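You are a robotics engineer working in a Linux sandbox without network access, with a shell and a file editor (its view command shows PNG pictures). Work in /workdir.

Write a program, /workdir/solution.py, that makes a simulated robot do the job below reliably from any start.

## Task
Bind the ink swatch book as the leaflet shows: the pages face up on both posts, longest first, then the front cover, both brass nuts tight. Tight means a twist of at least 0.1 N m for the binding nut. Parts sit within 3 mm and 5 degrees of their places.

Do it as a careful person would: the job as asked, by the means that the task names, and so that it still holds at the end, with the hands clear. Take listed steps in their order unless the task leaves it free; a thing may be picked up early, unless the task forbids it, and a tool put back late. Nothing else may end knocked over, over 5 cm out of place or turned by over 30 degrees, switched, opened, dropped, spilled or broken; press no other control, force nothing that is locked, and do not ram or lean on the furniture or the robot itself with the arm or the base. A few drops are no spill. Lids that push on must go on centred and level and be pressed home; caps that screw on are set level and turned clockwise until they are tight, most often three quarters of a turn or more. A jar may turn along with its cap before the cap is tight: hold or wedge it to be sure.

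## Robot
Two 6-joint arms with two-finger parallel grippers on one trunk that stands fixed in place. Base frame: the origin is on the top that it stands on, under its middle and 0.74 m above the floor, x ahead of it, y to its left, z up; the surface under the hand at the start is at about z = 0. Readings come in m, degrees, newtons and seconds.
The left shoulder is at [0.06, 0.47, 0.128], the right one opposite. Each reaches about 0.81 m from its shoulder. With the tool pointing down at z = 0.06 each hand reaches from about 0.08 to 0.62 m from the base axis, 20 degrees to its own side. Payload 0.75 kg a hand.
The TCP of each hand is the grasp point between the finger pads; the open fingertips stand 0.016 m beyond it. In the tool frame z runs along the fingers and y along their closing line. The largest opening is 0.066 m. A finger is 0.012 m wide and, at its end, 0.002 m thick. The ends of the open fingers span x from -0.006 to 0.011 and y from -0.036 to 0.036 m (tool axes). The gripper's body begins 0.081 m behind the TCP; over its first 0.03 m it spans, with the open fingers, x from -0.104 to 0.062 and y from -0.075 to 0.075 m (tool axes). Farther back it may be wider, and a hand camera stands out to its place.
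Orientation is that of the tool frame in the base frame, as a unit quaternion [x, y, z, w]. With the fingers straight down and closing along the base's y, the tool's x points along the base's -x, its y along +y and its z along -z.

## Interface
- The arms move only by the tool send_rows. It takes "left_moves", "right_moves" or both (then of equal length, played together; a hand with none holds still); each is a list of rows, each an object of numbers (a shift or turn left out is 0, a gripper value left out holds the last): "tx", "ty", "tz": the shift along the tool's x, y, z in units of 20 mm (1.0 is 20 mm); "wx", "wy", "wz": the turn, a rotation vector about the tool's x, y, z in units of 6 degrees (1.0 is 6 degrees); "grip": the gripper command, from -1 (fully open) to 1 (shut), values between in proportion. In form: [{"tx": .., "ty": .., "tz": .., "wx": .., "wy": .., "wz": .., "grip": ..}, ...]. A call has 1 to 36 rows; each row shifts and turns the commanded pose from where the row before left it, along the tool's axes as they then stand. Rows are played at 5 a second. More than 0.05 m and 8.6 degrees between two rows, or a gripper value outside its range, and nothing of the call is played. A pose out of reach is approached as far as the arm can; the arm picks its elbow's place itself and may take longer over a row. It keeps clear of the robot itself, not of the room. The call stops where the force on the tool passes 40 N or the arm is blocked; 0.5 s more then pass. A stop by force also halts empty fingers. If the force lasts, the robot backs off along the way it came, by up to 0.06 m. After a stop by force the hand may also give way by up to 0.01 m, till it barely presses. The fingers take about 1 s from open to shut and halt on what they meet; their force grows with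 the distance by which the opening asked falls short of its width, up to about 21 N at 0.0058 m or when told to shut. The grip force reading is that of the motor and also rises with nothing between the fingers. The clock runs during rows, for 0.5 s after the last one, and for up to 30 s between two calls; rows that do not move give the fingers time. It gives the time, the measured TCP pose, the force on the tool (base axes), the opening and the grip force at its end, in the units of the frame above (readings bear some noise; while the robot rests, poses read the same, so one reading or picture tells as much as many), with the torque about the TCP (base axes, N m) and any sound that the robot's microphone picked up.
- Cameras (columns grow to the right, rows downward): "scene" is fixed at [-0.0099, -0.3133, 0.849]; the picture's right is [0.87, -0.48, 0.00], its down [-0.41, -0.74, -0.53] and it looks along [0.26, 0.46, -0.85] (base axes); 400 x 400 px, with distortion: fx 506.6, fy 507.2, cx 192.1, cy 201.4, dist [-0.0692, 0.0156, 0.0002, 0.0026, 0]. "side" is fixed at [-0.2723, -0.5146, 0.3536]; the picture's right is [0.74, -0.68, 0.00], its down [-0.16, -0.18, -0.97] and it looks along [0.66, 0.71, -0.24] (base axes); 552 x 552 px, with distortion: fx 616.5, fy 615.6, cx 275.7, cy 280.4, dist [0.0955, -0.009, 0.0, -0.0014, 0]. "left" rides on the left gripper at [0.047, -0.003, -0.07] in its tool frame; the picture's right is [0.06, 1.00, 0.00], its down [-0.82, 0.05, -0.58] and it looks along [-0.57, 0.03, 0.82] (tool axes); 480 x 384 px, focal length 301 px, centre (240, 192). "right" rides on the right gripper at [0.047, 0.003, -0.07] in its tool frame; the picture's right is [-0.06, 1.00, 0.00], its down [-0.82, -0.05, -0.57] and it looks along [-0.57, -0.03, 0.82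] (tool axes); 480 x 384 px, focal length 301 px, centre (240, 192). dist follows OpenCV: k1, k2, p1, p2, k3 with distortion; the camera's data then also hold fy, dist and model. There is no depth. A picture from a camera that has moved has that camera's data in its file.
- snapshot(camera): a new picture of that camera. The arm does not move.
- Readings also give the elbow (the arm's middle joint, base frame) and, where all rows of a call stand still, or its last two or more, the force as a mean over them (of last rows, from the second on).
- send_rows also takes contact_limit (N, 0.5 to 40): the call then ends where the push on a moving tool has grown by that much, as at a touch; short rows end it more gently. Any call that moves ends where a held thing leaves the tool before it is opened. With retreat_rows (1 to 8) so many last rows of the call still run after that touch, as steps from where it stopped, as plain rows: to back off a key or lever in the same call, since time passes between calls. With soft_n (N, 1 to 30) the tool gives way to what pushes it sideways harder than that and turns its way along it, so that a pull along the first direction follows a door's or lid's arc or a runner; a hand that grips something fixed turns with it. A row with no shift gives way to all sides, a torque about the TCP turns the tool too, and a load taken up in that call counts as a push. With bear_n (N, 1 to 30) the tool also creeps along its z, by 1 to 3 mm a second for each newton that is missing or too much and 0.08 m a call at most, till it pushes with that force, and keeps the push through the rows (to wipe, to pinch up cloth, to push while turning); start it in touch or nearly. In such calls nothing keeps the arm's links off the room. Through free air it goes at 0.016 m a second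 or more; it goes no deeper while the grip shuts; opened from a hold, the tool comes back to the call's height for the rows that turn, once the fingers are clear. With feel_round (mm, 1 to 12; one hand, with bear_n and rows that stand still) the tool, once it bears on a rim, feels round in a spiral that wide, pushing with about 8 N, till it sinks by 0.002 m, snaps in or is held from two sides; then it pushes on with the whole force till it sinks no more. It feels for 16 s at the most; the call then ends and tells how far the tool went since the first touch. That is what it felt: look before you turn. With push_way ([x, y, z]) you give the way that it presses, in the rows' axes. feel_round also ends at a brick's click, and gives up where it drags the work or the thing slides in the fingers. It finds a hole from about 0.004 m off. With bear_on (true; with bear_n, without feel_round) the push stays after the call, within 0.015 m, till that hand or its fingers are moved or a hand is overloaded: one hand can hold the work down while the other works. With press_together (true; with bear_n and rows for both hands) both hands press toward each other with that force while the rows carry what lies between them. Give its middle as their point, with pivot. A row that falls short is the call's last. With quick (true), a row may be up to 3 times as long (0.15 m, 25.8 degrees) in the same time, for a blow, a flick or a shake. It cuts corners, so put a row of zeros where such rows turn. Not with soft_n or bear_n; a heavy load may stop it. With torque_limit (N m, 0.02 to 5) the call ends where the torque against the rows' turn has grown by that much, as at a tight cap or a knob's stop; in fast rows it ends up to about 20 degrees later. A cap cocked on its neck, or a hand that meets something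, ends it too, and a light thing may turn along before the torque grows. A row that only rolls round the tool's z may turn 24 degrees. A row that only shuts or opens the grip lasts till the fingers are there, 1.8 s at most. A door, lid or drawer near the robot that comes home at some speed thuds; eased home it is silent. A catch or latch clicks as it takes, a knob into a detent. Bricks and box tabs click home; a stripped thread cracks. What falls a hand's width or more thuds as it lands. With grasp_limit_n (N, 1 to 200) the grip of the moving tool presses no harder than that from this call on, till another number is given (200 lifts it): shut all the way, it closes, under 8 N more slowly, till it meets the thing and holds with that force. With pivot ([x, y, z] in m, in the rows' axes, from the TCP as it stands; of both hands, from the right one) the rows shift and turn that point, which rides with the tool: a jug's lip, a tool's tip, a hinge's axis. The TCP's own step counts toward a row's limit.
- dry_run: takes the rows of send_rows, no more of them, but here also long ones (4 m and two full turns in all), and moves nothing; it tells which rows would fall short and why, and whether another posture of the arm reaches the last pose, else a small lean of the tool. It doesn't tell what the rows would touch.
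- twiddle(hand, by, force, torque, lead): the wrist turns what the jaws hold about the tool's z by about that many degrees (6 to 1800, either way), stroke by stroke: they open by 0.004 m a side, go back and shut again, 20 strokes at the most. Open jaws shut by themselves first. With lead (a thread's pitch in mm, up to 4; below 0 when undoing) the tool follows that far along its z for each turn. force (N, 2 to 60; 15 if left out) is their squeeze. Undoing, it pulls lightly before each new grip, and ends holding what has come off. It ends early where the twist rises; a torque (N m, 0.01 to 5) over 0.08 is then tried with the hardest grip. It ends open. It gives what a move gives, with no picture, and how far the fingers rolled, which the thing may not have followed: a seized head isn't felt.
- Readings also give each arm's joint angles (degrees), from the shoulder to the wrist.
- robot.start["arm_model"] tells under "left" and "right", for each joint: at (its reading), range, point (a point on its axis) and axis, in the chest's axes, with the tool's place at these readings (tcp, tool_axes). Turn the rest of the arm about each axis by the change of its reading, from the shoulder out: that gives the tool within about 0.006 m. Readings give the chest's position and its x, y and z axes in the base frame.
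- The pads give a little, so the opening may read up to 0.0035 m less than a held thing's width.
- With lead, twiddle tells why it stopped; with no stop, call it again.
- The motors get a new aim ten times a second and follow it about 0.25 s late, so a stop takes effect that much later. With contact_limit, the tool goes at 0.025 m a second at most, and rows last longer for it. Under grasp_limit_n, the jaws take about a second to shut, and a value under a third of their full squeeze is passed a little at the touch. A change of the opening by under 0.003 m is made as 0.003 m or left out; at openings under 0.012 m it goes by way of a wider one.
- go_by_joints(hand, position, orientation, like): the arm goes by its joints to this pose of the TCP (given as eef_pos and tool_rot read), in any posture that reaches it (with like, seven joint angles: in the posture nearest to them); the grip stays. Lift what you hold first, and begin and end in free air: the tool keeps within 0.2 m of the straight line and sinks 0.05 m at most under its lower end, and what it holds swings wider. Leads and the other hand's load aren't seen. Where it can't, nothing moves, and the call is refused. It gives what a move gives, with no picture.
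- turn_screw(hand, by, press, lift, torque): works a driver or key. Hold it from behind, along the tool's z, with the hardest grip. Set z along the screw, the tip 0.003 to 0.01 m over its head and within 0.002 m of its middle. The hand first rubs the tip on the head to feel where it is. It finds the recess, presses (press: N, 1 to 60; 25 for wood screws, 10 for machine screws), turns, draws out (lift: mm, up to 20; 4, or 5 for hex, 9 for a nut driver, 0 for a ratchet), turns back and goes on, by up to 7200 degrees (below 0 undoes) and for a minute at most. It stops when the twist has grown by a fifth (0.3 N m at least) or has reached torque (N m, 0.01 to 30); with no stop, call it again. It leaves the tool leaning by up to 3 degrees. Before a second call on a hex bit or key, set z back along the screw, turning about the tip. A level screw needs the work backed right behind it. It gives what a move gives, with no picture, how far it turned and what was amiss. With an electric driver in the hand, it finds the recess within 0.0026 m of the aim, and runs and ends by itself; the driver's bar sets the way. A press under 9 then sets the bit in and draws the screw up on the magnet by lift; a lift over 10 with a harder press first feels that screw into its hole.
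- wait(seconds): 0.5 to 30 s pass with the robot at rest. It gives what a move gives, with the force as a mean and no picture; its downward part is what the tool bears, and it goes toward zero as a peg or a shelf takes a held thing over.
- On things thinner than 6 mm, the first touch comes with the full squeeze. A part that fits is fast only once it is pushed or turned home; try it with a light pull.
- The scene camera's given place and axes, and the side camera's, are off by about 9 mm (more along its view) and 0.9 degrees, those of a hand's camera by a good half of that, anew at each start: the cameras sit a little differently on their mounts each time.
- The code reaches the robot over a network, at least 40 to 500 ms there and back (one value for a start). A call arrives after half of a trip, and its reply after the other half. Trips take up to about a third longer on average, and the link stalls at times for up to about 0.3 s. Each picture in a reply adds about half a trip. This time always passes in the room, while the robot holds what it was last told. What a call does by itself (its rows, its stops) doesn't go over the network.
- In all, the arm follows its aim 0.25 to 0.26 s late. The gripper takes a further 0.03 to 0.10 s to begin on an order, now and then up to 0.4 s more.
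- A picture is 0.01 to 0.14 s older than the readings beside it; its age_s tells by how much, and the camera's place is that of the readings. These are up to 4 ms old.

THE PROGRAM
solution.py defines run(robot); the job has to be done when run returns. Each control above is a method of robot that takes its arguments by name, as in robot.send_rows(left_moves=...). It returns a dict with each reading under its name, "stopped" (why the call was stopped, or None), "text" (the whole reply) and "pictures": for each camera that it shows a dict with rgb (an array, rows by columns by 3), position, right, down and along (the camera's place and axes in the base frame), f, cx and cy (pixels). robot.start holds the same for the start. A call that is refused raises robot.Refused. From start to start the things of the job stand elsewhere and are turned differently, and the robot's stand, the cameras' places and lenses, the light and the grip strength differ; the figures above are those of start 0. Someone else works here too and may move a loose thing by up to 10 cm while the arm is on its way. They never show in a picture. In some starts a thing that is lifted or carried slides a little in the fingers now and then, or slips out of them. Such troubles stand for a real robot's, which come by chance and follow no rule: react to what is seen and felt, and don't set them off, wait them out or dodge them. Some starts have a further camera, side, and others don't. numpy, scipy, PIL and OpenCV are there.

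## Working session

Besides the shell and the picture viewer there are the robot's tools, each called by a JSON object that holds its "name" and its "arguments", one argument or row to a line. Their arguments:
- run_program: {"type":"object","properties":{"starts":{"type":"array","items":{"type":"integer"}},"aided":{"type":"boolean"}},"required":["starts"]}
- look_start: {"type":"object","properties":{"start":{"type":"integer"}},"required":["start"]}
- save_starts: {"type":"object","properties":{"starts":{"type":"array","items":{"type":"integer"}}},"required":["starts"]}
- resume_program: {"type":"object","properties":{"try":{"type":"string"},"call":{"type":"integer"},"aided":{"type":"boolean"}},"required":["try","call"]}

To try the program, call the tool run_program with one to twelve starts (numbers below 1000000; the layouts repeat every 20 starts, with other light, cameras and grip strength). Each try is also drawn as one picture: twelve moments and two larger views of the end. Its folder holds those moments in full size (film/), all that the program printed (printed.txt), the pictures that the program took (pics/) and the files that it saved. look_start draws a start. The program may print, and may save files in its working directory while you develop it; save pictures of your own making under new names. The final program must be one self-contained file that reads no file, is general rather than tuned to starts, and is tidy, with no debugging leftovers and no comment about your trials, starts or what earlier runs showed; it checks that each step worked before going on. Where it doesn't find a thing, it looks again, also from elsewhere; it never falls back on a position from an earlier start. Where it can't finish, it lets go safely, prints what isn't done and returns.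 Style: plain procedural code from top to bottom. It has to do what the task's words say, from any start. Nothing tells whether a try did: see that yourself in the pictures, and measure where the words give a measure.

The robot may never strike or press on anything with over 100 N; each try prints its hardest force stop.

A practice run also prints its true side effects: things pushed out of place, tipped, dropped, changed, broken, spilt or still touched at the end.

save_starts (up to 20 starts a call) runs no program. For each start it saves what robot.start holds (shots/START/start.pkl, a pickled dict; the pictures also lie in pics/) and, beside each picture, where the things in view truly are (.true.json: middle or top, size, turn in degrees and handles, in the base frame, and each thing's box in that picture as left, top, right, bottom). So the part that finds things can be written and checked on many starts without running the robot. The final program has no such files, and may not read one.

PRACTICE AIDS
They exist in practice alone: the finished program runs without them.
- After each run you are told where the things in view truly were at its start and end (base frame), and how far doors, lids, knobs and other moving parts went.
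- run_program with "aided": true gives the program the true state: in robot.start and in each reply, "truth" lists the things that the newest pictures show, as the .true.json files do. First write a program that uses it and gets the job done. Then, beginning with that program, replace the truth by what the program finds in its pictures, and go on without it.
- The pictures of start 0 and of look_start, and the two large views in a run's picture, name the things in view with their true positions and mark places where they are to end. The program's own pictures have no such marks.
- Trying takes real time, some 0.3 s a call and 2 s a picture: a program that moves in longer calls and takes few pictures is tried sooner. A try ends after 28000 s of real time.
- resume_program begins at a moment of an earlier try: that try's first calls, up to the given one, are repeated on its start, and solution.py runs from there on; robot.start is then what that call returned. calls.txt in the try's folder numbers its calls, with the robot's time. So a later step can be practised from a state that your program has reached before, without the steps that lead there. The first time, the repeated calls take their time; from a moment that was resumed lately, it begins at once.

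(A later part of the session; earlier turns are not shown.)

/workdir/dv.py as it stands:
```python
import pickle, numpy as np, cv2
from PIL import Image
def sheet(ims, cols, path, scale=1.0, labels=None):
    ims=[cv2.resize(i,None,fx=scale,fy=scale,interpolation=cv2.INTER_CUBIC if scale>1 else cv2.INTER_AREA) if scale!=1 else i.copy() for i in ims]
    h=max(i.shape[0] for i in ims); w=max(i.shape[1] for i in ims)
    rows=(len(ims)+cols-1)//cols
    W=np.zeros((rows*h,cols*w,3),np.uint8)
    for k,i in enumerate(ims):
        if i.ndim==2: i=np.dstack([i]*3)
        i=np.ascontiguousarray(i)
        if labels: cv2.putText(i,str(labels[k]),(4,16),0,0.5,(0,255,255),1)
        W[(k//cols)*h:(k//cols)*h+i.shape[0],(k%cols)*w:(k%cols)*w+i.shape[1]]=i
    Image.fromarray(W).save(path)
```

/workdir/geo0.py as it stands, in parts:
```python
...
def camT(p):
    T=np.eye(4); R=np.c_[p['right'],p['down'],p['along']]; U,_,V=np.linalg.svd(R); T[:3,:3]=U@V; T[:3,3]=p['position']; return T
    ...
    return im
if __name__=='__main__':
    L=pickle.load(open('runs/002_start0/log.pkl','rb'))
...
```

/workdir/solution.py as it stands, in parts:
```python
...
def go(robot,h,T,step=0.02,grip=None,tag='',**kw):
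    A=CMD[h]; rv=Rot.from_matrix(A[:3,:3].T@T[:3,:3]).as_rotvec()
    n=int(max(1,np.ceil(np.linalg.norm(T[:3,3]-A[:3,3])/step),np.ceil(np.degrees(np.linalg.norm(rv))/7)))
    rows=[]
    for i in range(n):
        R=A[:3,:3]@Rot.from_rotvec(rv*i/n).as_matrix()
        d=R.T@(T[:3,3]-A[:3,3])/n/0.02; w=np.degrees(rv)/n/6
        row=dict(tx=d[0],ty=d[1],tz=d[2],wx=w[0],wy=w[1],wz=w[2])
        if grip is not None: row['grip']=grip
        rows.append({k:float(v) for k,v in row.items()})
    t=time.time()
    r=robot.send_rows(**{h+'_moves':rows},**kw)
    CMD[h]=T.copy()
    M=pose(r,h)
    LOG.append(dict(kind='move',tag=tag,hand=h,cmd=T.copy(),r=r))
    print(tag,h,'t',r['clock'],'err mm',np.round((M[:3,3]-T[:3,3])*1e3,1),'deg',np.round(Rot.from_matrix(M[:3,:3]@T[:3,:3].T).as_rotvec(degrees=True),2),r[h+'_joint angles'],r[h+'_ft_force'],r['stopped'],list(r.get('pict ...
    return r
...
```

View /workdir/v/a.png

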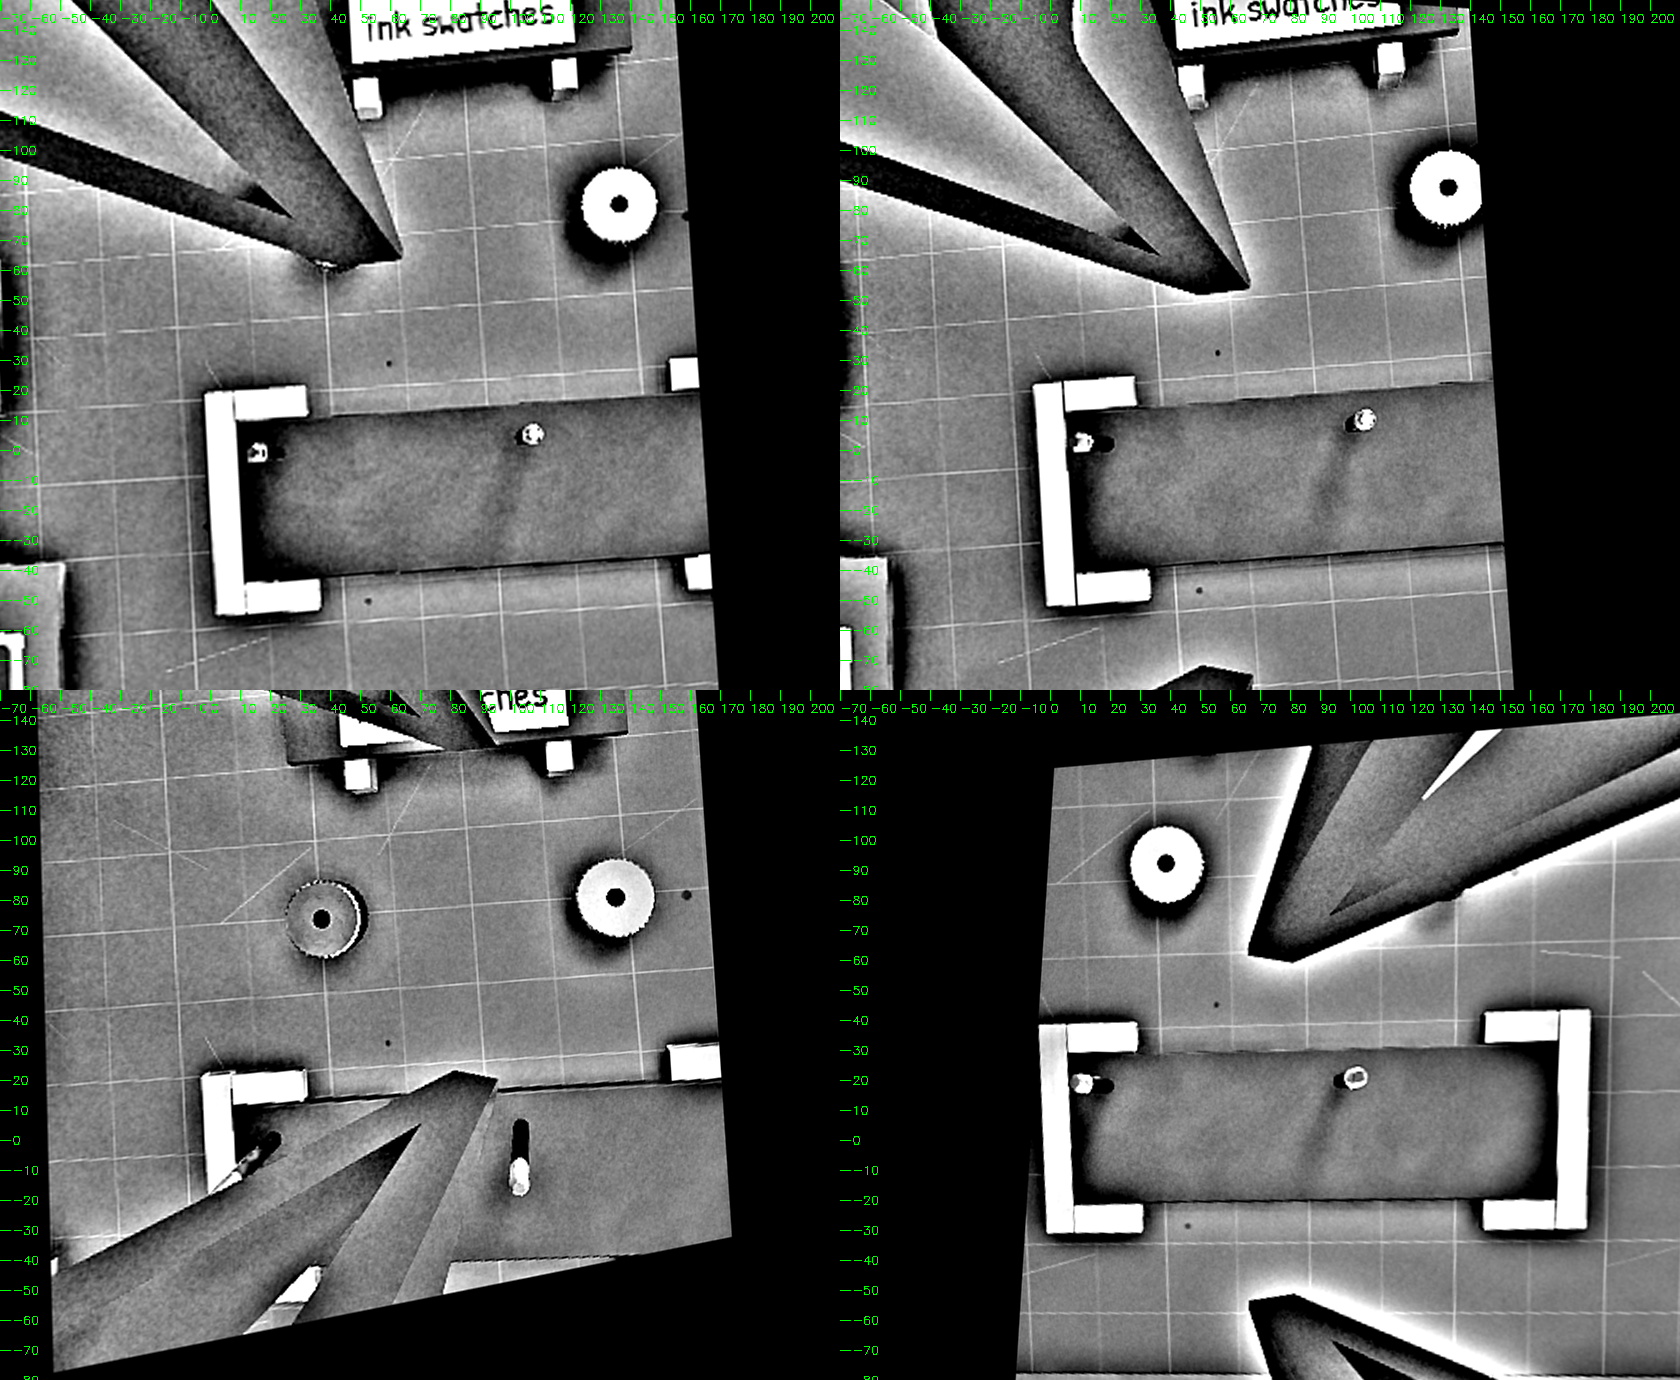

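```bash
cd /workdir; cat > fit0.py <<'EOF'
from dv import *
from scipy.spatial.transform import Rotation as Rot
from scipy.ndimage import gaussian_filter1d
from geo0 import camT, rectify
inv=np.linalg.inv
def se3(x):
    T=np.eye(4); T[:3,:3]=Rot.from_rotvec(x[3:]).as_matrix(); T[:3,3]=x[:3]; return T
def log3(T): return np.r_[T[:3,3],Rot.from_matrix(T[:3,:3]).as_rotvec()]
def proj(p,T,P):
    Q=P@T[:3,:3].T+T[:3,3]; return Q[...,:2]/np.maximum(Q[...,2:],1e-3)*p['f']+[p['cx']-.5,p['cy']-.5]
def line(a,b,z,kind,step=8,trim=1.0):
    a=np.array(a,float);b=np.array(b,float);l=np.linalg.norm(b-a);d=(b-a)/l;n=max(1,int(round((l-2*trim)/step)));h=(l-2*trim)/n/2
    return [np.r_[a+d*(trim+h*(2*i+1)),z,d*h,0,-d[1],d[0],0,kind*1e3]*1e-3 for i in range(n)]
def poly(pts,z,kind,**k):
    return sum((line(pts[i],pts[(i+1)%len(pts)],z,kind,**k) for i in range(len(pts))),[])
def grid():
    F=[]
    for u in np.arange(82-325,82+326,25):
        for v in np.arange(-90,210,25):
            for a,b in (((u,v),(u+25,v)),((u,v),(u,v+25))):
                m=(np.array(a)+b)/2
                if -20<m[0]<184 and abs(m[1])<38: continue
                if b[1]==a[1] and v==-90: continue
                F+=line(a,b,0,0,step=25,trim=1.5)
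    return F
def jig(g):
    e,w,W,a,h=g
    return poly([(-e-10,-W),(a,-W),(a,-w),(-e,-w),(-e,w),(a,w),(a,W),(-e-10,W)],h,1)+poly([(174+e,W),(164-a,W),(164-a,w),(164+e,w),(164+e,-w),(164-a,-w),(164-a,-W),(174+e,-W)],h,1)
def fingermask():
    m=np.zeros((384,480),np.uint8)
    cv2.fillPoly(m,[np.int32([(0,160),(170,115),(180,170),(110,384),(0,384)]),np.int32([(480,165),(345,125),(335,180),(390,384),(480,384)])],1)
    return m
FM=fingermask()
def measure(p,T,F,R):
    g=np.log(p['rgb'].astype(np.float32).mean(2)+15)
    c=proj(p,T,F[:,:3]); d=proj(p,T,F[:,:3]+F[:,3:6])-c; m=proj(p,T,F[:,:3]+F[:,6:9])-c
    n=np.c_[-d[:,1],d[:,0]]; n/=np.linalg.norm(n,axis=1,keepdims=True)+1e-9; n*=np.sign((n*m).sum(1))[:,None]
    ok=np.ones(len(F),bool)
    for e in (c+d,c-d,c):
        ok&=(e[:,0]>R+3)&(e[:,0]<476-R)&(e[:,1]>R+3)&(e[:,1]<380-R)
        ok&=FM[np.clip(e[:,1],0,383).astype(int),np.clip(e[:,0],0,479).astype(int)]==0
    i=np.nonzero(ok)[0]; c,d,n=c[i],d[i],n[i]
    s=np.arange(-R-4,R+4.01,.5); t=np.linspace(-1,1,25)
    X=(c[:,None,None]+t[None,:,None,None]*d[:,None,None]+s[None,None,:,None]*n[:,None,None]).astype(np.float32)
    V=cv2.remap(g,X[...,0].reshape(len(i),-1),X[...,1].reshape(len(i),-1),cv2.INTER_LINEAR,borderMode=cv2.BORDER_REPLICATE).reshape(len(i),len(t),len(s))
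    v=V.mean(1)
    step=gaussian_filter1d(v,1.6,axis=1,order=1)*2; sm=gaussian_filter1d(v,1.6,axis=1)
    ridge=sm-np.maximum(np.roll(sm,6,1),np.roll(sm,-6,1))*.5-(np.roll(sm,6,1)+np.roll(sm,-6,1))*.25
    k=F[i,9][:,None]; resp=np.where(k==0,ridge,step*k)[:,7:-7]; s=s[7:-7]
    j=resp[:,1:-1].argmax(1)+1; a=np.arange(len(i)); y0,y1,y2=resp[a,j-1],resp[a,j],resp[a,j+1]
    good=(y1>=y0)&(y1>=y2)&np.where(k[:,0]==0,(y1>0.006)&(y1<0.15)&(np.ptp(v,axis=1)<0.3),y1>0.08)
    off=s[j]+.25*(y0-y2)/np.minimum(y0-2*y1+y2,-1e-9)
    return i[good],(c+off[:,None]*n)[good],n[good],y1[good]
def fit(p,T,F,Rs=(8,5,3,2,2)):
    for R in Rs:
        i,q,n,_=measure(p,T,F,R)
        for it in range(6):
            f=lambda x:((proj(p,se3(x)@T,F[i,:3])-q)*n).sum(1)
            r=f(np.zeros(6)); J=np.c_[tuple((f(np.eye(6)[k]*1e-6)-r)/1e-6 for k in range(6))]
            w=1/(1+(r/(R/(2+it)))**2)**2
            T=se3(-np.linalg.solve(J.T@(J*w[:,None])+np.eye(6)*10,J.T@(w*r)))@T
    return T,i,q,n,r,w
def draw(p,T,F,i,r,s=2):
    im=cv2.resize(p['rgb'],None,fx=s,fy=s,interpolation=cv2.INTER_CUBIC)
    for k,e in zip(i,r):
        a,b=[tuple(np.int32((proj(p,T,F[k,:3]+sg*F[k,3:6]*.5)+.5)*s)) for sg in (1,-1)]
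        cv2.line(im,a,b,(0,255,0) if abs(e)<.6 else (255,0,0))
    return im
EOF
cat > g2.py <<'EOF'
from fit0 import *
from scipy.optimize import least_squares
np.set_printoptions(precision=2,suppress=True,linewidth=160)
L=pickle.load(open('runs/002_start0/log.pkl','rb'))
S={e['tag']:e['r']['pictures'][e['hand']] for e in L if e['kind']=='snap'}
T0=np.eye(4); T0[:3,:3]=[[0,1,0],[-1,0,0],[0,0,1]]; T0[:3,3]=[0.258,0.13+0.082,0.006]
g=[0.3,26.3,36.3,24,4]
F=np.array(grid()+jig(g)); ims=[]; obs=[]
for t in ['book160','book110','book80','nuts','book']:
    p=S[t]; Tn=inv(camT(p))@T0
    T=Tn@se3(np.array([0.009,-0.016,0,0,0,0.055]) if t!='book' else np.array([0.005,0.003,0,0,0,0.01]))
    T,i,q,n,r,w=fit(p,T,F,(10,8,5,3,2,2))
    print(t,len(i),(abs(r)<.6).sum(),np.median(abs(r)))
    ims.append(draw(p,T,F,i,r,1)); k=abs(r)<1.2; obs.append((p,T,i[k],q[k],n[k]))
sheet(ims,3,'v/a.png')
G=np.array(grid())
def res(x):
    gg=x[:5]; J=np.array(jig(gg)); J[:,0]+=x[5]*1e-3; J[:,1]+=x[6]*1e-3; FF=np.r_[G*[1,1,1,1,1,1,1,1,1,1],J]
    out=[]
    for k,(p,T,i,q,n) in enumerate(obs):
        pp=dict(p); pp['f']=p['f']+x[7]
        out.append(((proj(pp,se3(x[8+6*k:14+6*k]*1e-3)@T,FF[i,:3])-q)*n).sum(1))
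    return np.concatenate(out)
s=least_squares(res,np.r_[g,0,0,0,np.zeros(6*len(obs))],loss='soft_l1',f_scale=.2)
print(s.x[:8],np.median(abs(s.fun)))
EOF
python3 g2.py
```

```text
book160 116 73 0.30410604443488565
book110 84 55 0.263299660966308
book80 66 38 0.5365053163197312
nuts 69 57 0.17100119041337325
book 88 56 0.276764683707883
[-0.31 26.32 36.09 24.14  3.43  0.14  0.84  4.97] 0.1424599716121598
```

View /workdir/v/a.png

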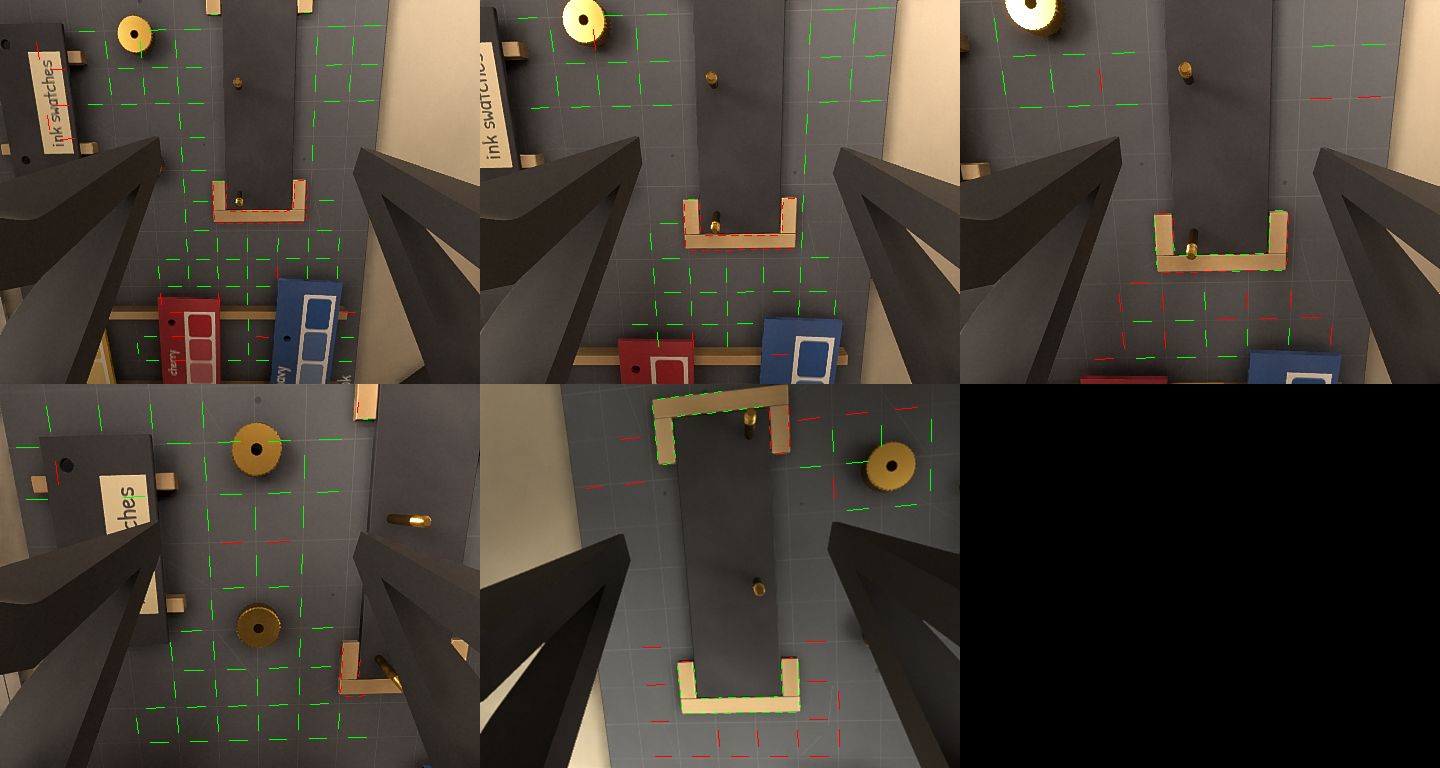

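```bash
cd /workdir; cat > g3.py <<'EOF'
from fit0 import *
from scipy.optimize import least_squares
np.set_printoptions(precision=3,suppress=True,linewidth=160)
L=pickle.load(open('runs/002_start0/log.pkl','rb'))
S={e['tag']:e['r']['pictures'][e['hand']] for e in L if e['kind']=='snap'}
T0=np.eye(4); T0[:3,:3]=[[0,1,0],[-1,0,0],[0,0,1]]; T0[:3,3]=[0.258,0.13+0.082,0.006]
G=np.array(grid())
PG={'red':(116,0.318,0.345,-91),'blue':(148,0.22,0.345,-93),'cover':(106,0.418,0.13,-90),'yellow':(132,.416,.345,-87)}
def page(n,x):
    l,px,py,a=PG[n]
    if n=='cover': F=np.array(poly([(18,-22),(88,-22),(88,0),(18,0)],12,1))
    else: F=np.array(poly([(4,-22),(l-12,-22),(l-12,4),(4,4)],12,1,trim=2))
    F[:,0]-=l/2e3
    R=Rot.from_euler('z',a+90+x[2],degrees=True).as_matrix()
    for k in (0,3,6): F[:,k:k+3]=F[:,k:k+3]@R.T
    F[:,0]+=0.212-py+x[0]*1e-3; F[:,1]+=px-0.258+x[1]*1e-3
    return F
def model(x):
    J=np.array(jig(x[:5])); g=G.copy()
    g[:,0]=0.082+(g[:,0]-0.082)*x[5]/25+x[7]*1e-3; g[:,1]=0.06+(g[:,1]-0.06)*x[6]/25+x[8]*1e-3
    return np.concatenate([g,J]+[page(n,x[10+3*k:13+3*k]) for k,n in enumerate(PG)])
x=np.r_[0.3,26.3,36.3,24,4,25,25,0,-0.8,0,np.zeros(12)]
tags=['book160','book110','book80','nuts','book','cover','red','blue','yellow','step0','step1']
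Ts={}
for t in tags:
    p=S[t]; Tn=inv(camT(p))@T0
    Ts[t]=Tn@se3(np.array([0.009,-0.016,0,0,0,0.055]) if t!='book' else np.array([0.005,0.003,0,0,0,0.01]))
for t,uv in {'red':[(187,272.5),(279,270.5),(283,48),(175,49)],'blue':[(199,290),(290,292),(308,7),(197,3)],'yellow':[(195,293),(288,285),(275,29),(164,38)],'cover':[(201,255),(294,253),(300,46),(191,48)]}.items():
    from geo0 import pnp
    l,px,py,a=PG[t]; R=Rot.from_euler('z',a+90,degrees=True).as_matrix()
    P=(np.array([[0,26,12],[0,-26,12],[l,-26,12],[l,26,12]])-[l/2,0,0])*1e-3@R.T+[0.212-py,px-.258,0]
    Ts[t]=pnp(S[t],P,uv)
for rnd in range(5):
    F=model(x); obs=[]; ims=[]
    for t in tags:
        p=dict(S[t]); p['f']+=x[9]
        T,i,q,n,r,w=fit(p,Ts[t],F,(8,5,4,4) if rnd<2 else (4,3)); Ts[t]=T
        if rnd==4: print(t,len(i),(abs(r)<.6).sum(),np.median(abs(r)))
        ims.append(draw(p,T,F,i,r,1)); k=abs(r)<(4 if rnd<3 else 1); obs.append((S[t],T,i[k],q[k],n[k]))
    def res(y):
        FF=model(y); out=[y[10:22]*.3]
        for k,(p,T,i,q,n) in enumerate(obs):
            pp=dict(p); pp['f']=p['f']+y[9]
            out.append(((proj(pp,se3(y[22+6*k:28+6*k]*1e-3)@T,FF[i,:3])-q)*n).sum(1))
        return np.concatenate(out)
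    s=least_squares(res,np.r_[x,np.zeros(6*len(obs))],loss='soft_l1',f_scale=.3,max_nfev=8); x=s.x[:22]
    for k,t in enumerate(tags): Ts[t]=se3(s.x[22+6*k:28+6*k]*1e-3)@Ts[t]
    print(x[:10],x[10:],np.median(abs(s.fun)))
sheet(ims,4,'v/a.png')
pickle.dump((x,Ts),open('g3.pkl','wb'))
EOF
time python3 g3.py
```

```text
[-0.453 26.301 36.033 24.083  4.499 25.135 25.169  0.11  -0.673  1.199] [ 0.536 -0.556  0.128  0.896 -0.074  0.035 -0.33  -0.391  0.299 -0.054 -0.797  0.887] 0.2411785145301688
[ 0.126 26.466 36.248 23.728  3.672 25.228 25.222 -0.091 -0.485  0.787] [ 0.974 -0.478  0.043  1.099  0.077 -0.005 -0.286 -0.473  0.123 -0.236 -0.447  0.625] 0.15748987493453503
[ 0.467 26.574 36.398 23.516  3.39  25.285 25.302 -0.107 -0.27  -0.579] [ 0.608 -0.408 -0.035  0.598  0.073 -0.    -0.228 -0.293  0.094  0.381 -0.363  0.047] 0.1302267712852535
[ 0.484 26.586 36.406 23.453  3.516 25.313 25.323 -0.091 -0.241 -1.281] [ 0.521 -0.268 -0.011  0.451  0.057  0.043 -0.158 -0.267  0.104  0.597 -0.467 -0.057] 0.11889195562777827
book160 170 157 0.13728984798739083
book110 106 104 0.11647478342873277
book80 74 72 0.16540557310297035
nuts 73 68 0.12295261058335606
book 102 100 0.10676201966274934
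cover 67 64 0.1337590527158414
red 87 85 0.0933531803946835
blue 73 65 0.09815646281020371
yellow 79 76 0.08193084570104213
step0 73 71 0.1672192686101215
step1 73 73 0.12018915796429405
[ 0.483 26.587 36.406 23.458  3.515 25.312 25.323 -0.093 -0.239 -1.55 ] [ 0.508 -0.277 -0.009  0.451  0.059  0.041 -0.148 -0.269  0.1    0.555 -0.435 -0.044] 0.11563819002493946
real	0m9.241s
user	0m11.785s
sys	0m0.086s
```

View /workdir/v/a.png

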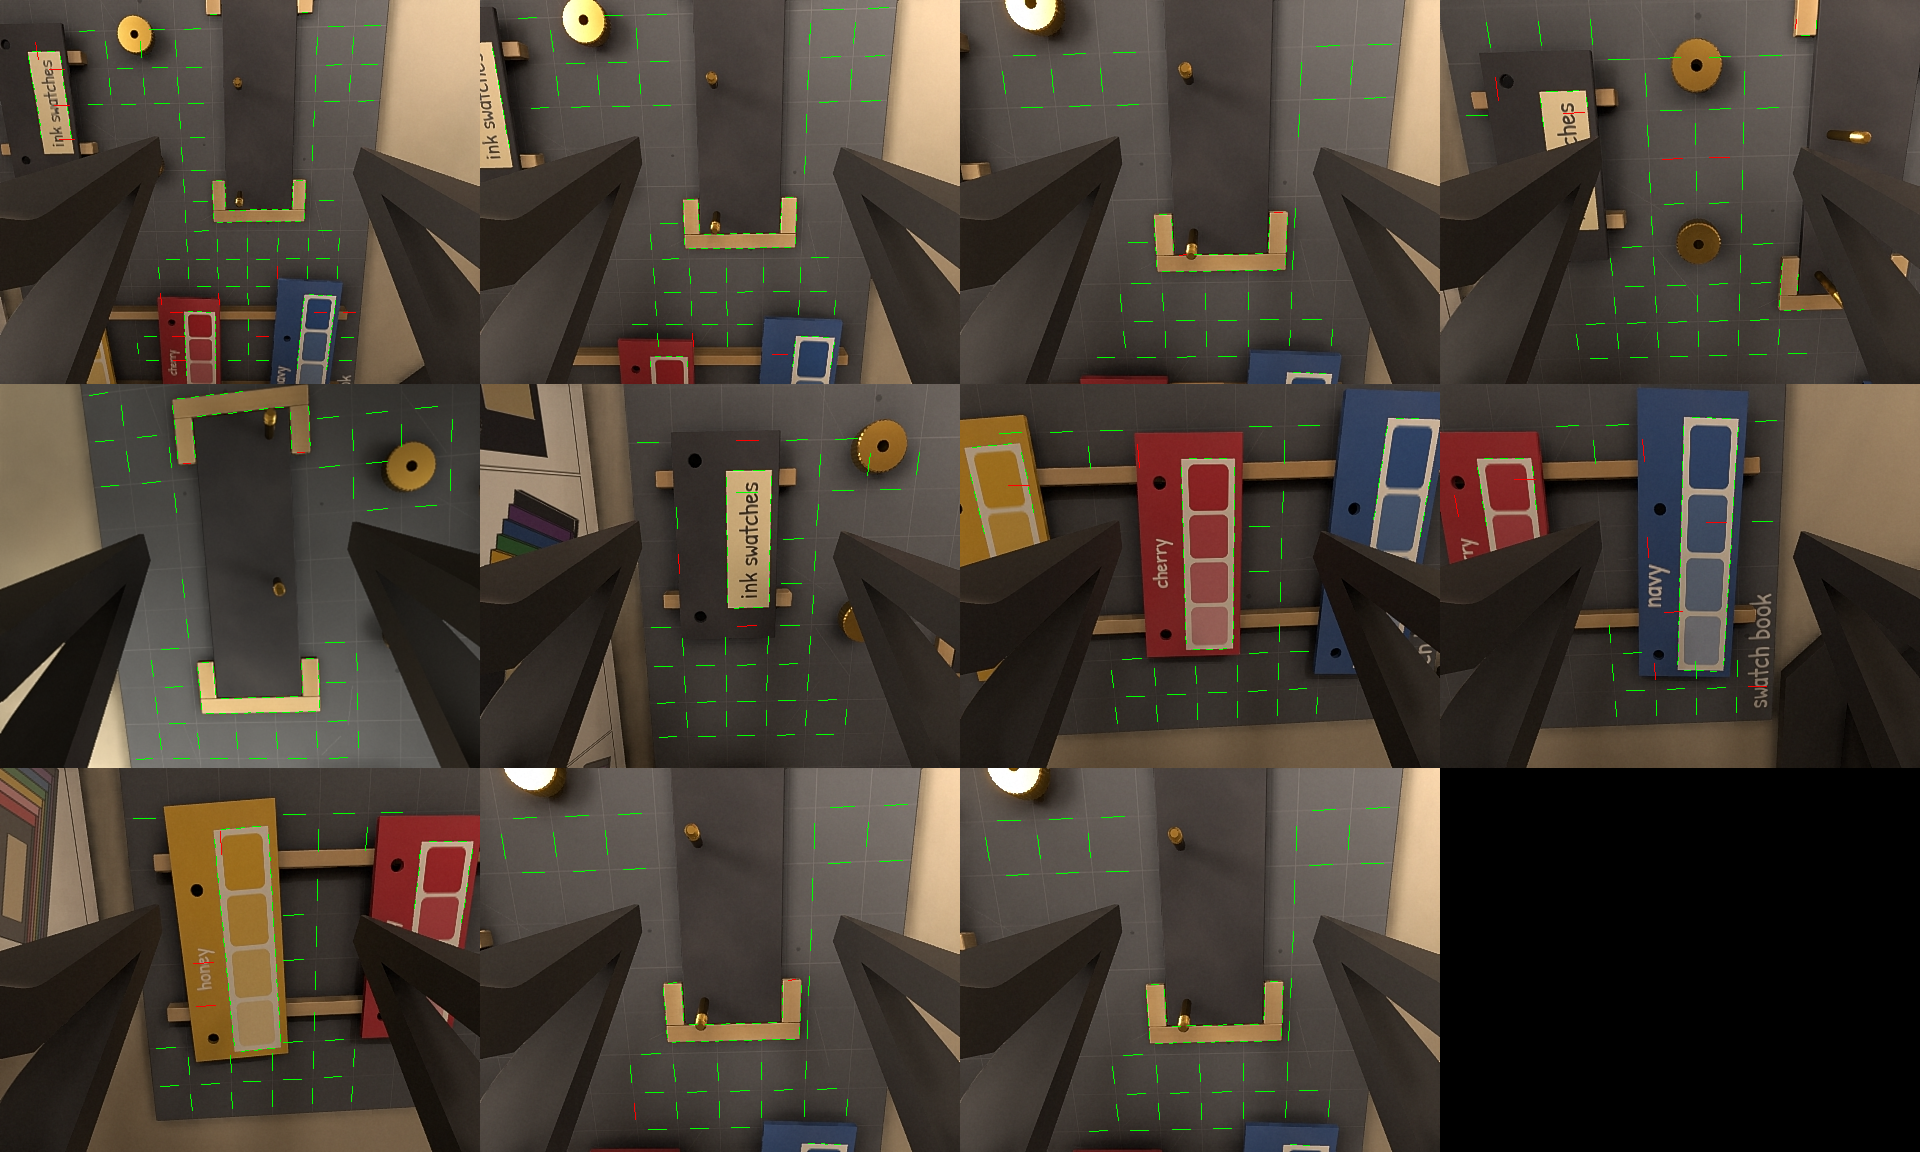

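```bash
cd /workdir; cat > g4.py <<'EOF'
exec(open('g3.py').read().split("x=np.r_[0.3")[0])
x,Ts=pickle.load(open('g3.pkl','rb')); F=model(x)
T=Ts['book80']; cmd=None; C0=None
for e in L:
    if e['kind']=='move': cmd=e; continue
    if not (e['tag'].startswith('step') or e['tag']=='book80'): continue
    p=dict(e['r']['pictures']['left']); p['f']+=x[9]
    T,i,q,n,r,w=fit(p,T,F,(6,4,3,2))
    Tc=T0@inv(T); Tn=camT(p)
    M=np.eye(4); M[:3,:3]=Rot.from_quat(cmd['r']['left_tool_rot']).as_matrix(); M[:3,3]=cmd['r']['left_eef_pos']
    Tt=Tc@inv(Tn)@M
    print(cmd['tag'],'read',(M[:3,3]-[.258,.16,.08])*1e3,'true-read',((Tt[:3,3]-M[:3,3])*1e3).round(2),Rot.from_matrix(Tt[:3,:3]@M[:3,:3].T).as_rotvec(degrees=True).round(2),len(i))
for t in Ts:
    Tc=T0@inv(Ts[t]); Tn=camT(S[t]); print(t,(Tc[:3,3]-Tn[:3,3])*1e3,Rot.from_matrix(Tc[:3,:3]@Tn[:3,:3].T).as_rotvec(degrees=True))
EOF
time python3 g4.py
```

```text
 read [ 3.7 -1.1  6.5] true-read [ 5.27  1.19 -2.71] [ 2.61 -1.8  -4.77] 74
step0 +1 read [ 3.3 -1.   5.6] true-read [ 5.37  1.18 -2.75] [ 2.57 -1.75 -4.78] 75
step0 +1 read [ 3.2 -0.8  4.4] true-read [ 5.37  1.26 -2.53] [ 2.54 -1.74 -4.79] 72
step0 +1 read [ 3.2 -0.7  4.3] true-read [ 5.33  1.26 -2.57] [ 2.51 -1.7  -4.79] 73
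step0 +1 read [ 3.1 -0.8  3.6] true-read [ 5.58  1.53 -2.67] [ 2.48 -1.71 -4.81] 73
step0 +1 read [ 3.  -0.5  3. ] true-read [ 5.33  1.39 -2.5 ] [ 2.5  -1.68 -4.81] 73
step0 +1 read [ 3.  -0.3  1.5] true-read [ 5.37  1.15 -2.73] [ 2.56 -1.72 -4.8 ] 72
step0 +1 read [3.7 0.  1.1] true-read [ 5.47  0.96 -2.77] [ 2.55 -1.71 -4.8 ] 72
step0 +1 read [4.2 0.2 1. ] true-read [ 5.55  1.   -2.77] [ 2.51 -1.66 -4.8 ] 71
step0 -1 read [ 4.6 -0.1  1.1] true-read [ 5.34  1.16 -2.93] [ 2.55 -1.71 -4.82] 71
step0 -1 read [ 4.7 -0.2  1.2] true-read [ 5.37  1.22 -2.93] [ 2.53 -1.7  -4.82] 71
step0 -1 read [ 4.8 -0.2  1.2] true-read [ 5.35  1.17 -2.83] [ 2.54 -1.74 -4.85] 71
step0 -1 read [ 4.8 -0.2  1.3] true-read [ 5.35  1.23 -2.95] [ 2.57 -1.73 -4.83] 71
step0 -1 read [ 4.9 -0.3  1.3] true-read [ 5.28  1.2  -2.94] [ 2.57 -1.74 -4.83] 71
step0 -1 read [ 4.9 -0.3  1.2] true-read [ 5.34  1.16 -2.93] [ 2.56 -1.73 -4.84] 71
step0 -1 read [ 4.5 -0.5  1.1] true-read [ 5.39  1.24 -2.95] [ 2.57 -1.73 -4.83] 71
step0 -1 read [ 2.6 -0.5  0.1] true-read [ 5.29  1.44 -2.55] [ 2.54 -1.72 -4.84] 74
step0 -1 read [ 2.5 -0.5  0. ] true-read [ 5.33  1.42 -2.57] [ 2.55 -1.7  -4.82] 74
step0 -1 read [ 1.5 -0.4  0.8] true-read [ 5.55  1.31 -3.09] [ 2.55 -1.73 -4.83] 74
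step0 -1 read [ 0.9 -0.5  0.4] true-read [ 5.66  1.36 -2.93] [ 2.54 -1.72 -4.84] 74
step0 -1 read [-0.1 -0.6  0.4] true-read [ 5.49  1.45 -2.78] [ 2.53 -1.78 -4.84] 74
step0 +1 read [-0.3 -0.5  0.4] true-read [ 5.43  1.46 -2.77] [ 2.53 -1.76 -4.84] 73
step0 +1 read [-0.5 -0.4  0.3] true-read [ 5.48  1.44 -2.77] [ 2.52 -1.77 -4.83] 73
step0 +1 read [-0.5 -0.4  0.3] true-read [ 5.42  1.43 -2.76] [ 2.53 -1.77 -4.83] 73
step0 +1 read [-0.5 -0.3  0.3] true-read [ 5.38  1.36 -2.7 ] [ 2.53 -1.79 -4.83] 73
step1 +1 read [-0.5 -0.4  0.4] true-read [ 5.41  1.42 -2.7 ] [ 2.49 -1.73 -4.84] 74
step1 +1 read [-0.6 -0.3  0.4] true-read [ 5.37  1.37 -2.73] [ 2.51 -1.76 -4.84] 73
step1 +1 read [-0.1  0.1  0.5] true-read [ 5.35  1.3  -2.66] [ 2.53 -1.71 -4.81] 74
step1 +1 read [0.4 1.3 0.6] true-read [ 5.5   1.27 -2.86] [ 2.51 -1.75 -4.83] 73
step1 +1 read [0.1 2.6 0.4] true-read [ 5.34  1.13 -2.56] [ 2.57 -1.77 -4.84] 74
step1 +1 read [0.  2.8 0.3] true-read [ 5.46  1.38 -2.6 ] [ 2.5  -1.73 -4.84] 74
step1 +1 read [-0.1  4.  -0.5] true-read [ 5.47  1.18 -2.86] [ 2.58 -1.73 -4.83] 76
step1 +1 read [-0.4  5.1 -0.6] true-read [ 5.36  1.25 -2.67] [ 2.51 -1.71 -4.85] 76
step1 -1 read [-0.4  5.3 -0.6] true-read [ 5.31  1.15 -2.61] [ 2.54 -1.72 -4.86] 76
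step1 -1 read [-0.5  5.4 -0.7] true-read [ 5.3   1.28 -2.63] [ 2.53 -1.71 -4.86] 76
step1 -1 read [-0.5  5.4 -0.6] true-read [ 5.34  1.15 -2.55] [ 2.55 -1.72 -4.86] 75
step1 -1 read [-0.2  5.6 -0.7] true-read [ 5.35  1.03 -2.6 ] [ 2.65 -1.76 -4.86] 76
step1 -1 read [-0.1  5.5 -0.5] true-read [ 5.3   1.11 -2.52] [ 2.63 -1.78 -4.87] 75
step1 -1 read [-0.3  4.7  0. ] true-read [ 5.54  1.1  -2.61] [ 2.55 -1.72 -4.83] 76
step1 -1 read [0.2 3.4 1.1] true-read [ 5.38  1.22 -2.61] [ 2.56 -1.74 -4.82] 75
step1 -1 read [0.5 2.2 1.3] true-read [ 5.37  1.12 -2.68] [ 2.61 -1.77 -4.83] 74
step1 -1 read [0.  1.5 0.7] true-read [ 5.44  1.46 -2.72] [ 2.52 -1.72 -4.83] 74
step1 -1 read [0.1 1.3 0.8] true-read [ 5.29  1.38 -2.66] [ 2.57 -1.79 -4.85] 73
step1 -1 read [-0.2  0.6  0.9] true-read [ 5.31  1.25 -2.48] [ 2.56 -1.76 -4.82] 73
step1 -1 read [ 0.6 -0.8  0.8] true-read [ 5.61  1.33 -2.78] [ 2.51 -1.73 -4.84] 74
step1 +1 read [ 0.7 -1.1  1. ] true-read [ 5.54  1.28 -2.86] [ 2.55 -1.74 -4.83] 74
step1 +1 read [ 0.7 -1.2  1.1] true-read [ 5.57  1.25 -2.84] [ 2.53 -1.74 -4.84] 74
step1 +1 read [ 0.8 -1.3  1.2] true-read [ 5.59  1.21 -2.81] [ 2.53 -1.72 -4.82] 74
step1 +1 read [ 0.7 -1.3  1.2] true-read [ 5.53  1.24 -2.8 ] [ 2.52 -1.74 -4.83] 74
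book160 [ 3.894 -2.021 -4.683] [ 3.012 -2.231 -3.845]
book110 [ 2.323 -2.376 -3.856] [ 2.826 -2.05  -4.442]
book80 [ 1.156 -2.874 -3.388] [ 2.664 -1.873 -4.813]
nuts [ 1.183 -4.84  -4.607] [ 3.175 -1.534 -4.528]
book [ 4.551 -3.051  7.047] [ 2.595  3.176 -1.081]
cover [ 0.867 -6.083 -4.678] [ 3.458 -1.394 -4.172]
red [ 0.905 -5.164 -3.301] [ 3.08   0.138 -4.925]
blue [ 2.815 -2.761 -3.787] [ 3.256  0.022 -4.713]
yellow [ 1.104 -6.744 -3.175] [ 3.034  0.305 -4.748]
step0 [ 1.195 -2.679 -3.449] [ 2.612 -1.856 -4.859]
step1 [ 1.436 -2.66  -3.473] [ 2.569 -1.805 -4.872]
real	0m1.745s
user	0m1.874s
sys	0m0.065s
```

```bash
cd /workdir
cat > kin0.py <<'EOF'
from fit0 import *
np.set_printoptions(precision=2,suppress=True,linewidth=170)
J6=[0,1,3,4,5,6]
class Arm:
    def __init__(s,st,h):
        m=st['arm_model'][h]; s.q0=np.radians(m['at'])[J6]; s.p=np.array(m['point'])[J6]+st['chest position']; s.a=np.array(m['axis'])[J6]; s.a/=np.linalg.norm(s.a,axis=1,keepdims=True)
        s.T=np.eye(4); s.T[:3,:3]=Rot.from_matrix(np.array(m['tool_axes']).T).as_matrix(); s.T[:3,3]=np.array(m['tcp'])+st['chest position']
    def fk(s,q):
        T=np.eye(4); J=np.zeros((6,6)); P=[];A=[]
        for k in range(6):
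            P.append(T[:3,:3]@s.p[k]+T[:3,3]); A.append(T[:3,:3]@s.a[k])
            R=Rot.from_rotvec(s.a[k]*(q[k]-s.q0[k])).as_matrix(); D=np.eye(4); D[:3,:3]=R; D[:3,3]=s.p[k]-R@s.p[k]; T=T@D
        T=T@s.T; A=np.array(A)
        return T,np.r_[np.cross(A,T[:3,3]-np.array(P)).T,A.T]
    def ik(s,G,q):
        q=q.copy()
        for _ in range(20):
            T,J=s.fk(q); e=np.r_[G[:3,3]-T[:3,3],Rot.from_matrix(G[:3,:3]@T[:3,:3].T).as_rotvec()]
            d=np.linalg.solve(J.T@J+1e-6*np.eye(6),J.T@e); q+=d*min(1,.3/(abs(d).max()+1e-9))
            if abs(d).max()<1e-7: break
        return q
def pose(r,h):
    T=np.eye(4); T[:3,:3]=Rot.from_quat(r[h+'_tool_rot']).as_matrix(); T[:3,3]=r[h+'_eef_pos']; return T
if __name__=='__main__':
    st=pickle.load(open('shots/0/start.pkl','rb')); A={h:Arm(st,h) for h in('left','right')}
    L=pickle.load(open('runs/002_start0/log.pkl','rb'))
    import matplotlib; matplotlib.use('Agg'); import matplotlib.pyplot as plt
    Q=[];C=[]
    for e in L:
        if e['kind']!='move': continue
        h=e['hand']; a=A[h]; qj=np.radians(e['r'][h+'_joint angles'])[J6]; M=pose(e['r'],h)
        q=a.ik(M,qj); c=a.ik(e['cmd'],qj)
        if e['tag'].startswith('step'): Q.append(np.degrees(q)); C.append(np.degrees(c))
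        else: print(e['tag'],'fk err',(a.fk(qj)[0][:3,3]-M[:3,3])*1e3,'q-qj',np.degrees(q-qj),'lag',np.degrees(c-q))
    Q=np.array(Q);C=np.array(C)
    f,ax=plt.subplots(3,2,figsize=(14,9))
    for k in range(6): ax.flat[k].plot(C[:,k],'r.-'); ax.flat[k].plot(Q[:,k],'b.-'); ax.flat[k].grid()
    plt.tight_layout(); plt.savefig('v/a.png')
EOF
python3 kin0.py
```

```text
Traceback (most recent call last):
  File "/workdir/kin0.py", line 27, in <module>
    import matplotlib; matplotlib.use('Agg'); import matplotlib.pyplot as plt
    ^^^^^^^^^^^^^^^^^
ModuleNotFoundError: No module named 'matplotlib'
```

```bash
cd /workdir; cat >> dv.py <<'EOF'
def plot(series, size=(600,280), title=''):
    im=np.full((size[1],size[0],3),255,np.uint8); cols=[(220,0,0),(0,0,220),(0,150,0),(200,120,0),(150,0,150),(0,150,150)]
    series=[np.c_[np.arange(len(s)),s] if np.ndim(s)==1 else np.array(s) for s in series]
    a=np.concatenate(series); lo=a.min(0); hi=a.max(0)+1e-9
    for s,c in zip(series,cols*5):
        p=(s-lo)/(hi-lo)*[size[0]-60,-(size[1]-30)]+[50,size[1]-15]; p=p.astype(np.int32)
        cv2.polylines(im,[p],False,c,1,cv2.LINE_AA)
        for q in p: cv2.circle(im,tuple(int(v) for v in q),2,c,-1)
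    cv2.putText(im,'%.2f'%hi[1],(0,18),0,.4,(0,0,0)); cv2.putText(im,'%.2f'%lo[1],(0,size[1]-12),0,.4,(0,0,0)); cv2.putText(im,title,(size[0]//2,12),0,.45,(0,0,0))
    return im
EOF
sed -i '/import matplotlib/d; /plt\./d; /ax.flat/d' kin0.py; echo "    sheet([plot([C[:,k],Q[:,k]],title='j%d'%k) for k in range(6)],2,'v/a.png')" >> kin0.py; python3 kin0.py
```

```text
zero fk err [0.28 0.5  0.14] q-qj [ 0.04  0.01  0.01  0.07 -0.07 -0.04] lag [ 0.01  0.02 -0.04 -0.05  0.27  0.12]
zero fk err [0.1  0.19 0.14] q-qj [ 0.04 -0.02  0.05 -0.03 -0.08 -0.04] lag [ 0.01  0.05 -0.09 -0.05  0.29  0.12]
 fk err [ 0.11 -0.22  0.22] q-qj [ 0.04  0.06 -0.01  0.02  0.02  0.01] lag [ 0.15 -0.07 -0.18 -0.55  0.01  1.25]
 fk err [ 0.28 -0.53  0.19] q-qj [-0.01 -0.08  0.11 -0.03  0.01 -0.05] lag [ 0.44 -0.44  0.47  0.11 -0.2   0.6 ]
 fk err [ 0.4   0.04 -0.02] q-qj [ 0.05 -0.03  0.03  0.01  0.02 -0.01] lag [ 0.39  0.57  0.44  0.02 -0.15  0.11]
 fk err [ 0.06 -0.23  0.19] q-qj [ 0.    0.    0.02 -0.07  0.02  0.05] lag [ 0.33  0.59  0.56  0.13 -0.25 -0.07]
blue fk err [ 0.13  0.14 -0.07] q-qj [ 0.07 -0.08  0.04 -0.01 -0.05  0.07] lag [-0.4  -0.15  0.28 -1.03  0.42  0.3 ]
red fk err [ 0.16 -0.33  0.04] q-qj [-0.1  -0.04  0.07  0.07  0.01 -0.01] lag [-0.4   0.79 -0.86 -1.01 -0.03  0.19]
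yellow fk err [ 0.31 -0.22  0.11] q-qj [ 0.01 -0.05  0.07 -0.07 -0.03  0.02] lag [-0.33  0.35 -0.88 -1.06  0.14  0.53]
cover fk err [ 0.38  0.47 -0.57] q-qj [ 0.05 -0.1   0.08  0.1  -0.1  -0.1 ] lag [ 0.17  0.35 -0.3  -0.46 -0.13  0.36]
nuts fk err [ 0.17 -0.22  0.12] q-qj [ 0.01 -0.05  0.1  -0.03 -0.08 -0.01] lag [ 0.37 -0.94  1.04 -0.1  -0.5   0.4 ]
green fk err [ 0.01 -0.22  0.13] q-qj [ 0.02  0.06 -0.13 -0.1   0.13  0.09] lag [  0.08  10.4  -21.23  -0.27   9.68   3.04]
purple fk err [0.38 0.02 0.63] q-qj [ 0.06  0.02  0.06 -0.08 -0.04  0.08] lag [ 0.02 -0.97 -0.27  0.23  0.14  0.34]
pink fk err [ 0.15 -0.28 -0.19] q-qj [ 0.03 -0.06  0.06 -0.09  0.02  0.16] lag [ 0.02 -0.83 -0.24  0.59  0.03 -0.02]
 fk err [ 0.24 -0.04 -0.32] q-qj [ 0.04 -0.06 -0.03 -0.06  0.07 -0.02] lag [ 1.41  0.06 -0.8  -0.71  0.03  1.78]
 fk err [ 0.58 -0.07 -0.64] q-qj [ 0.03 -0.15  0.19  0.09 -0.13 -0.08] lag [ 0.25  0.66 -1.16  0.17  0.2   0.26]
```

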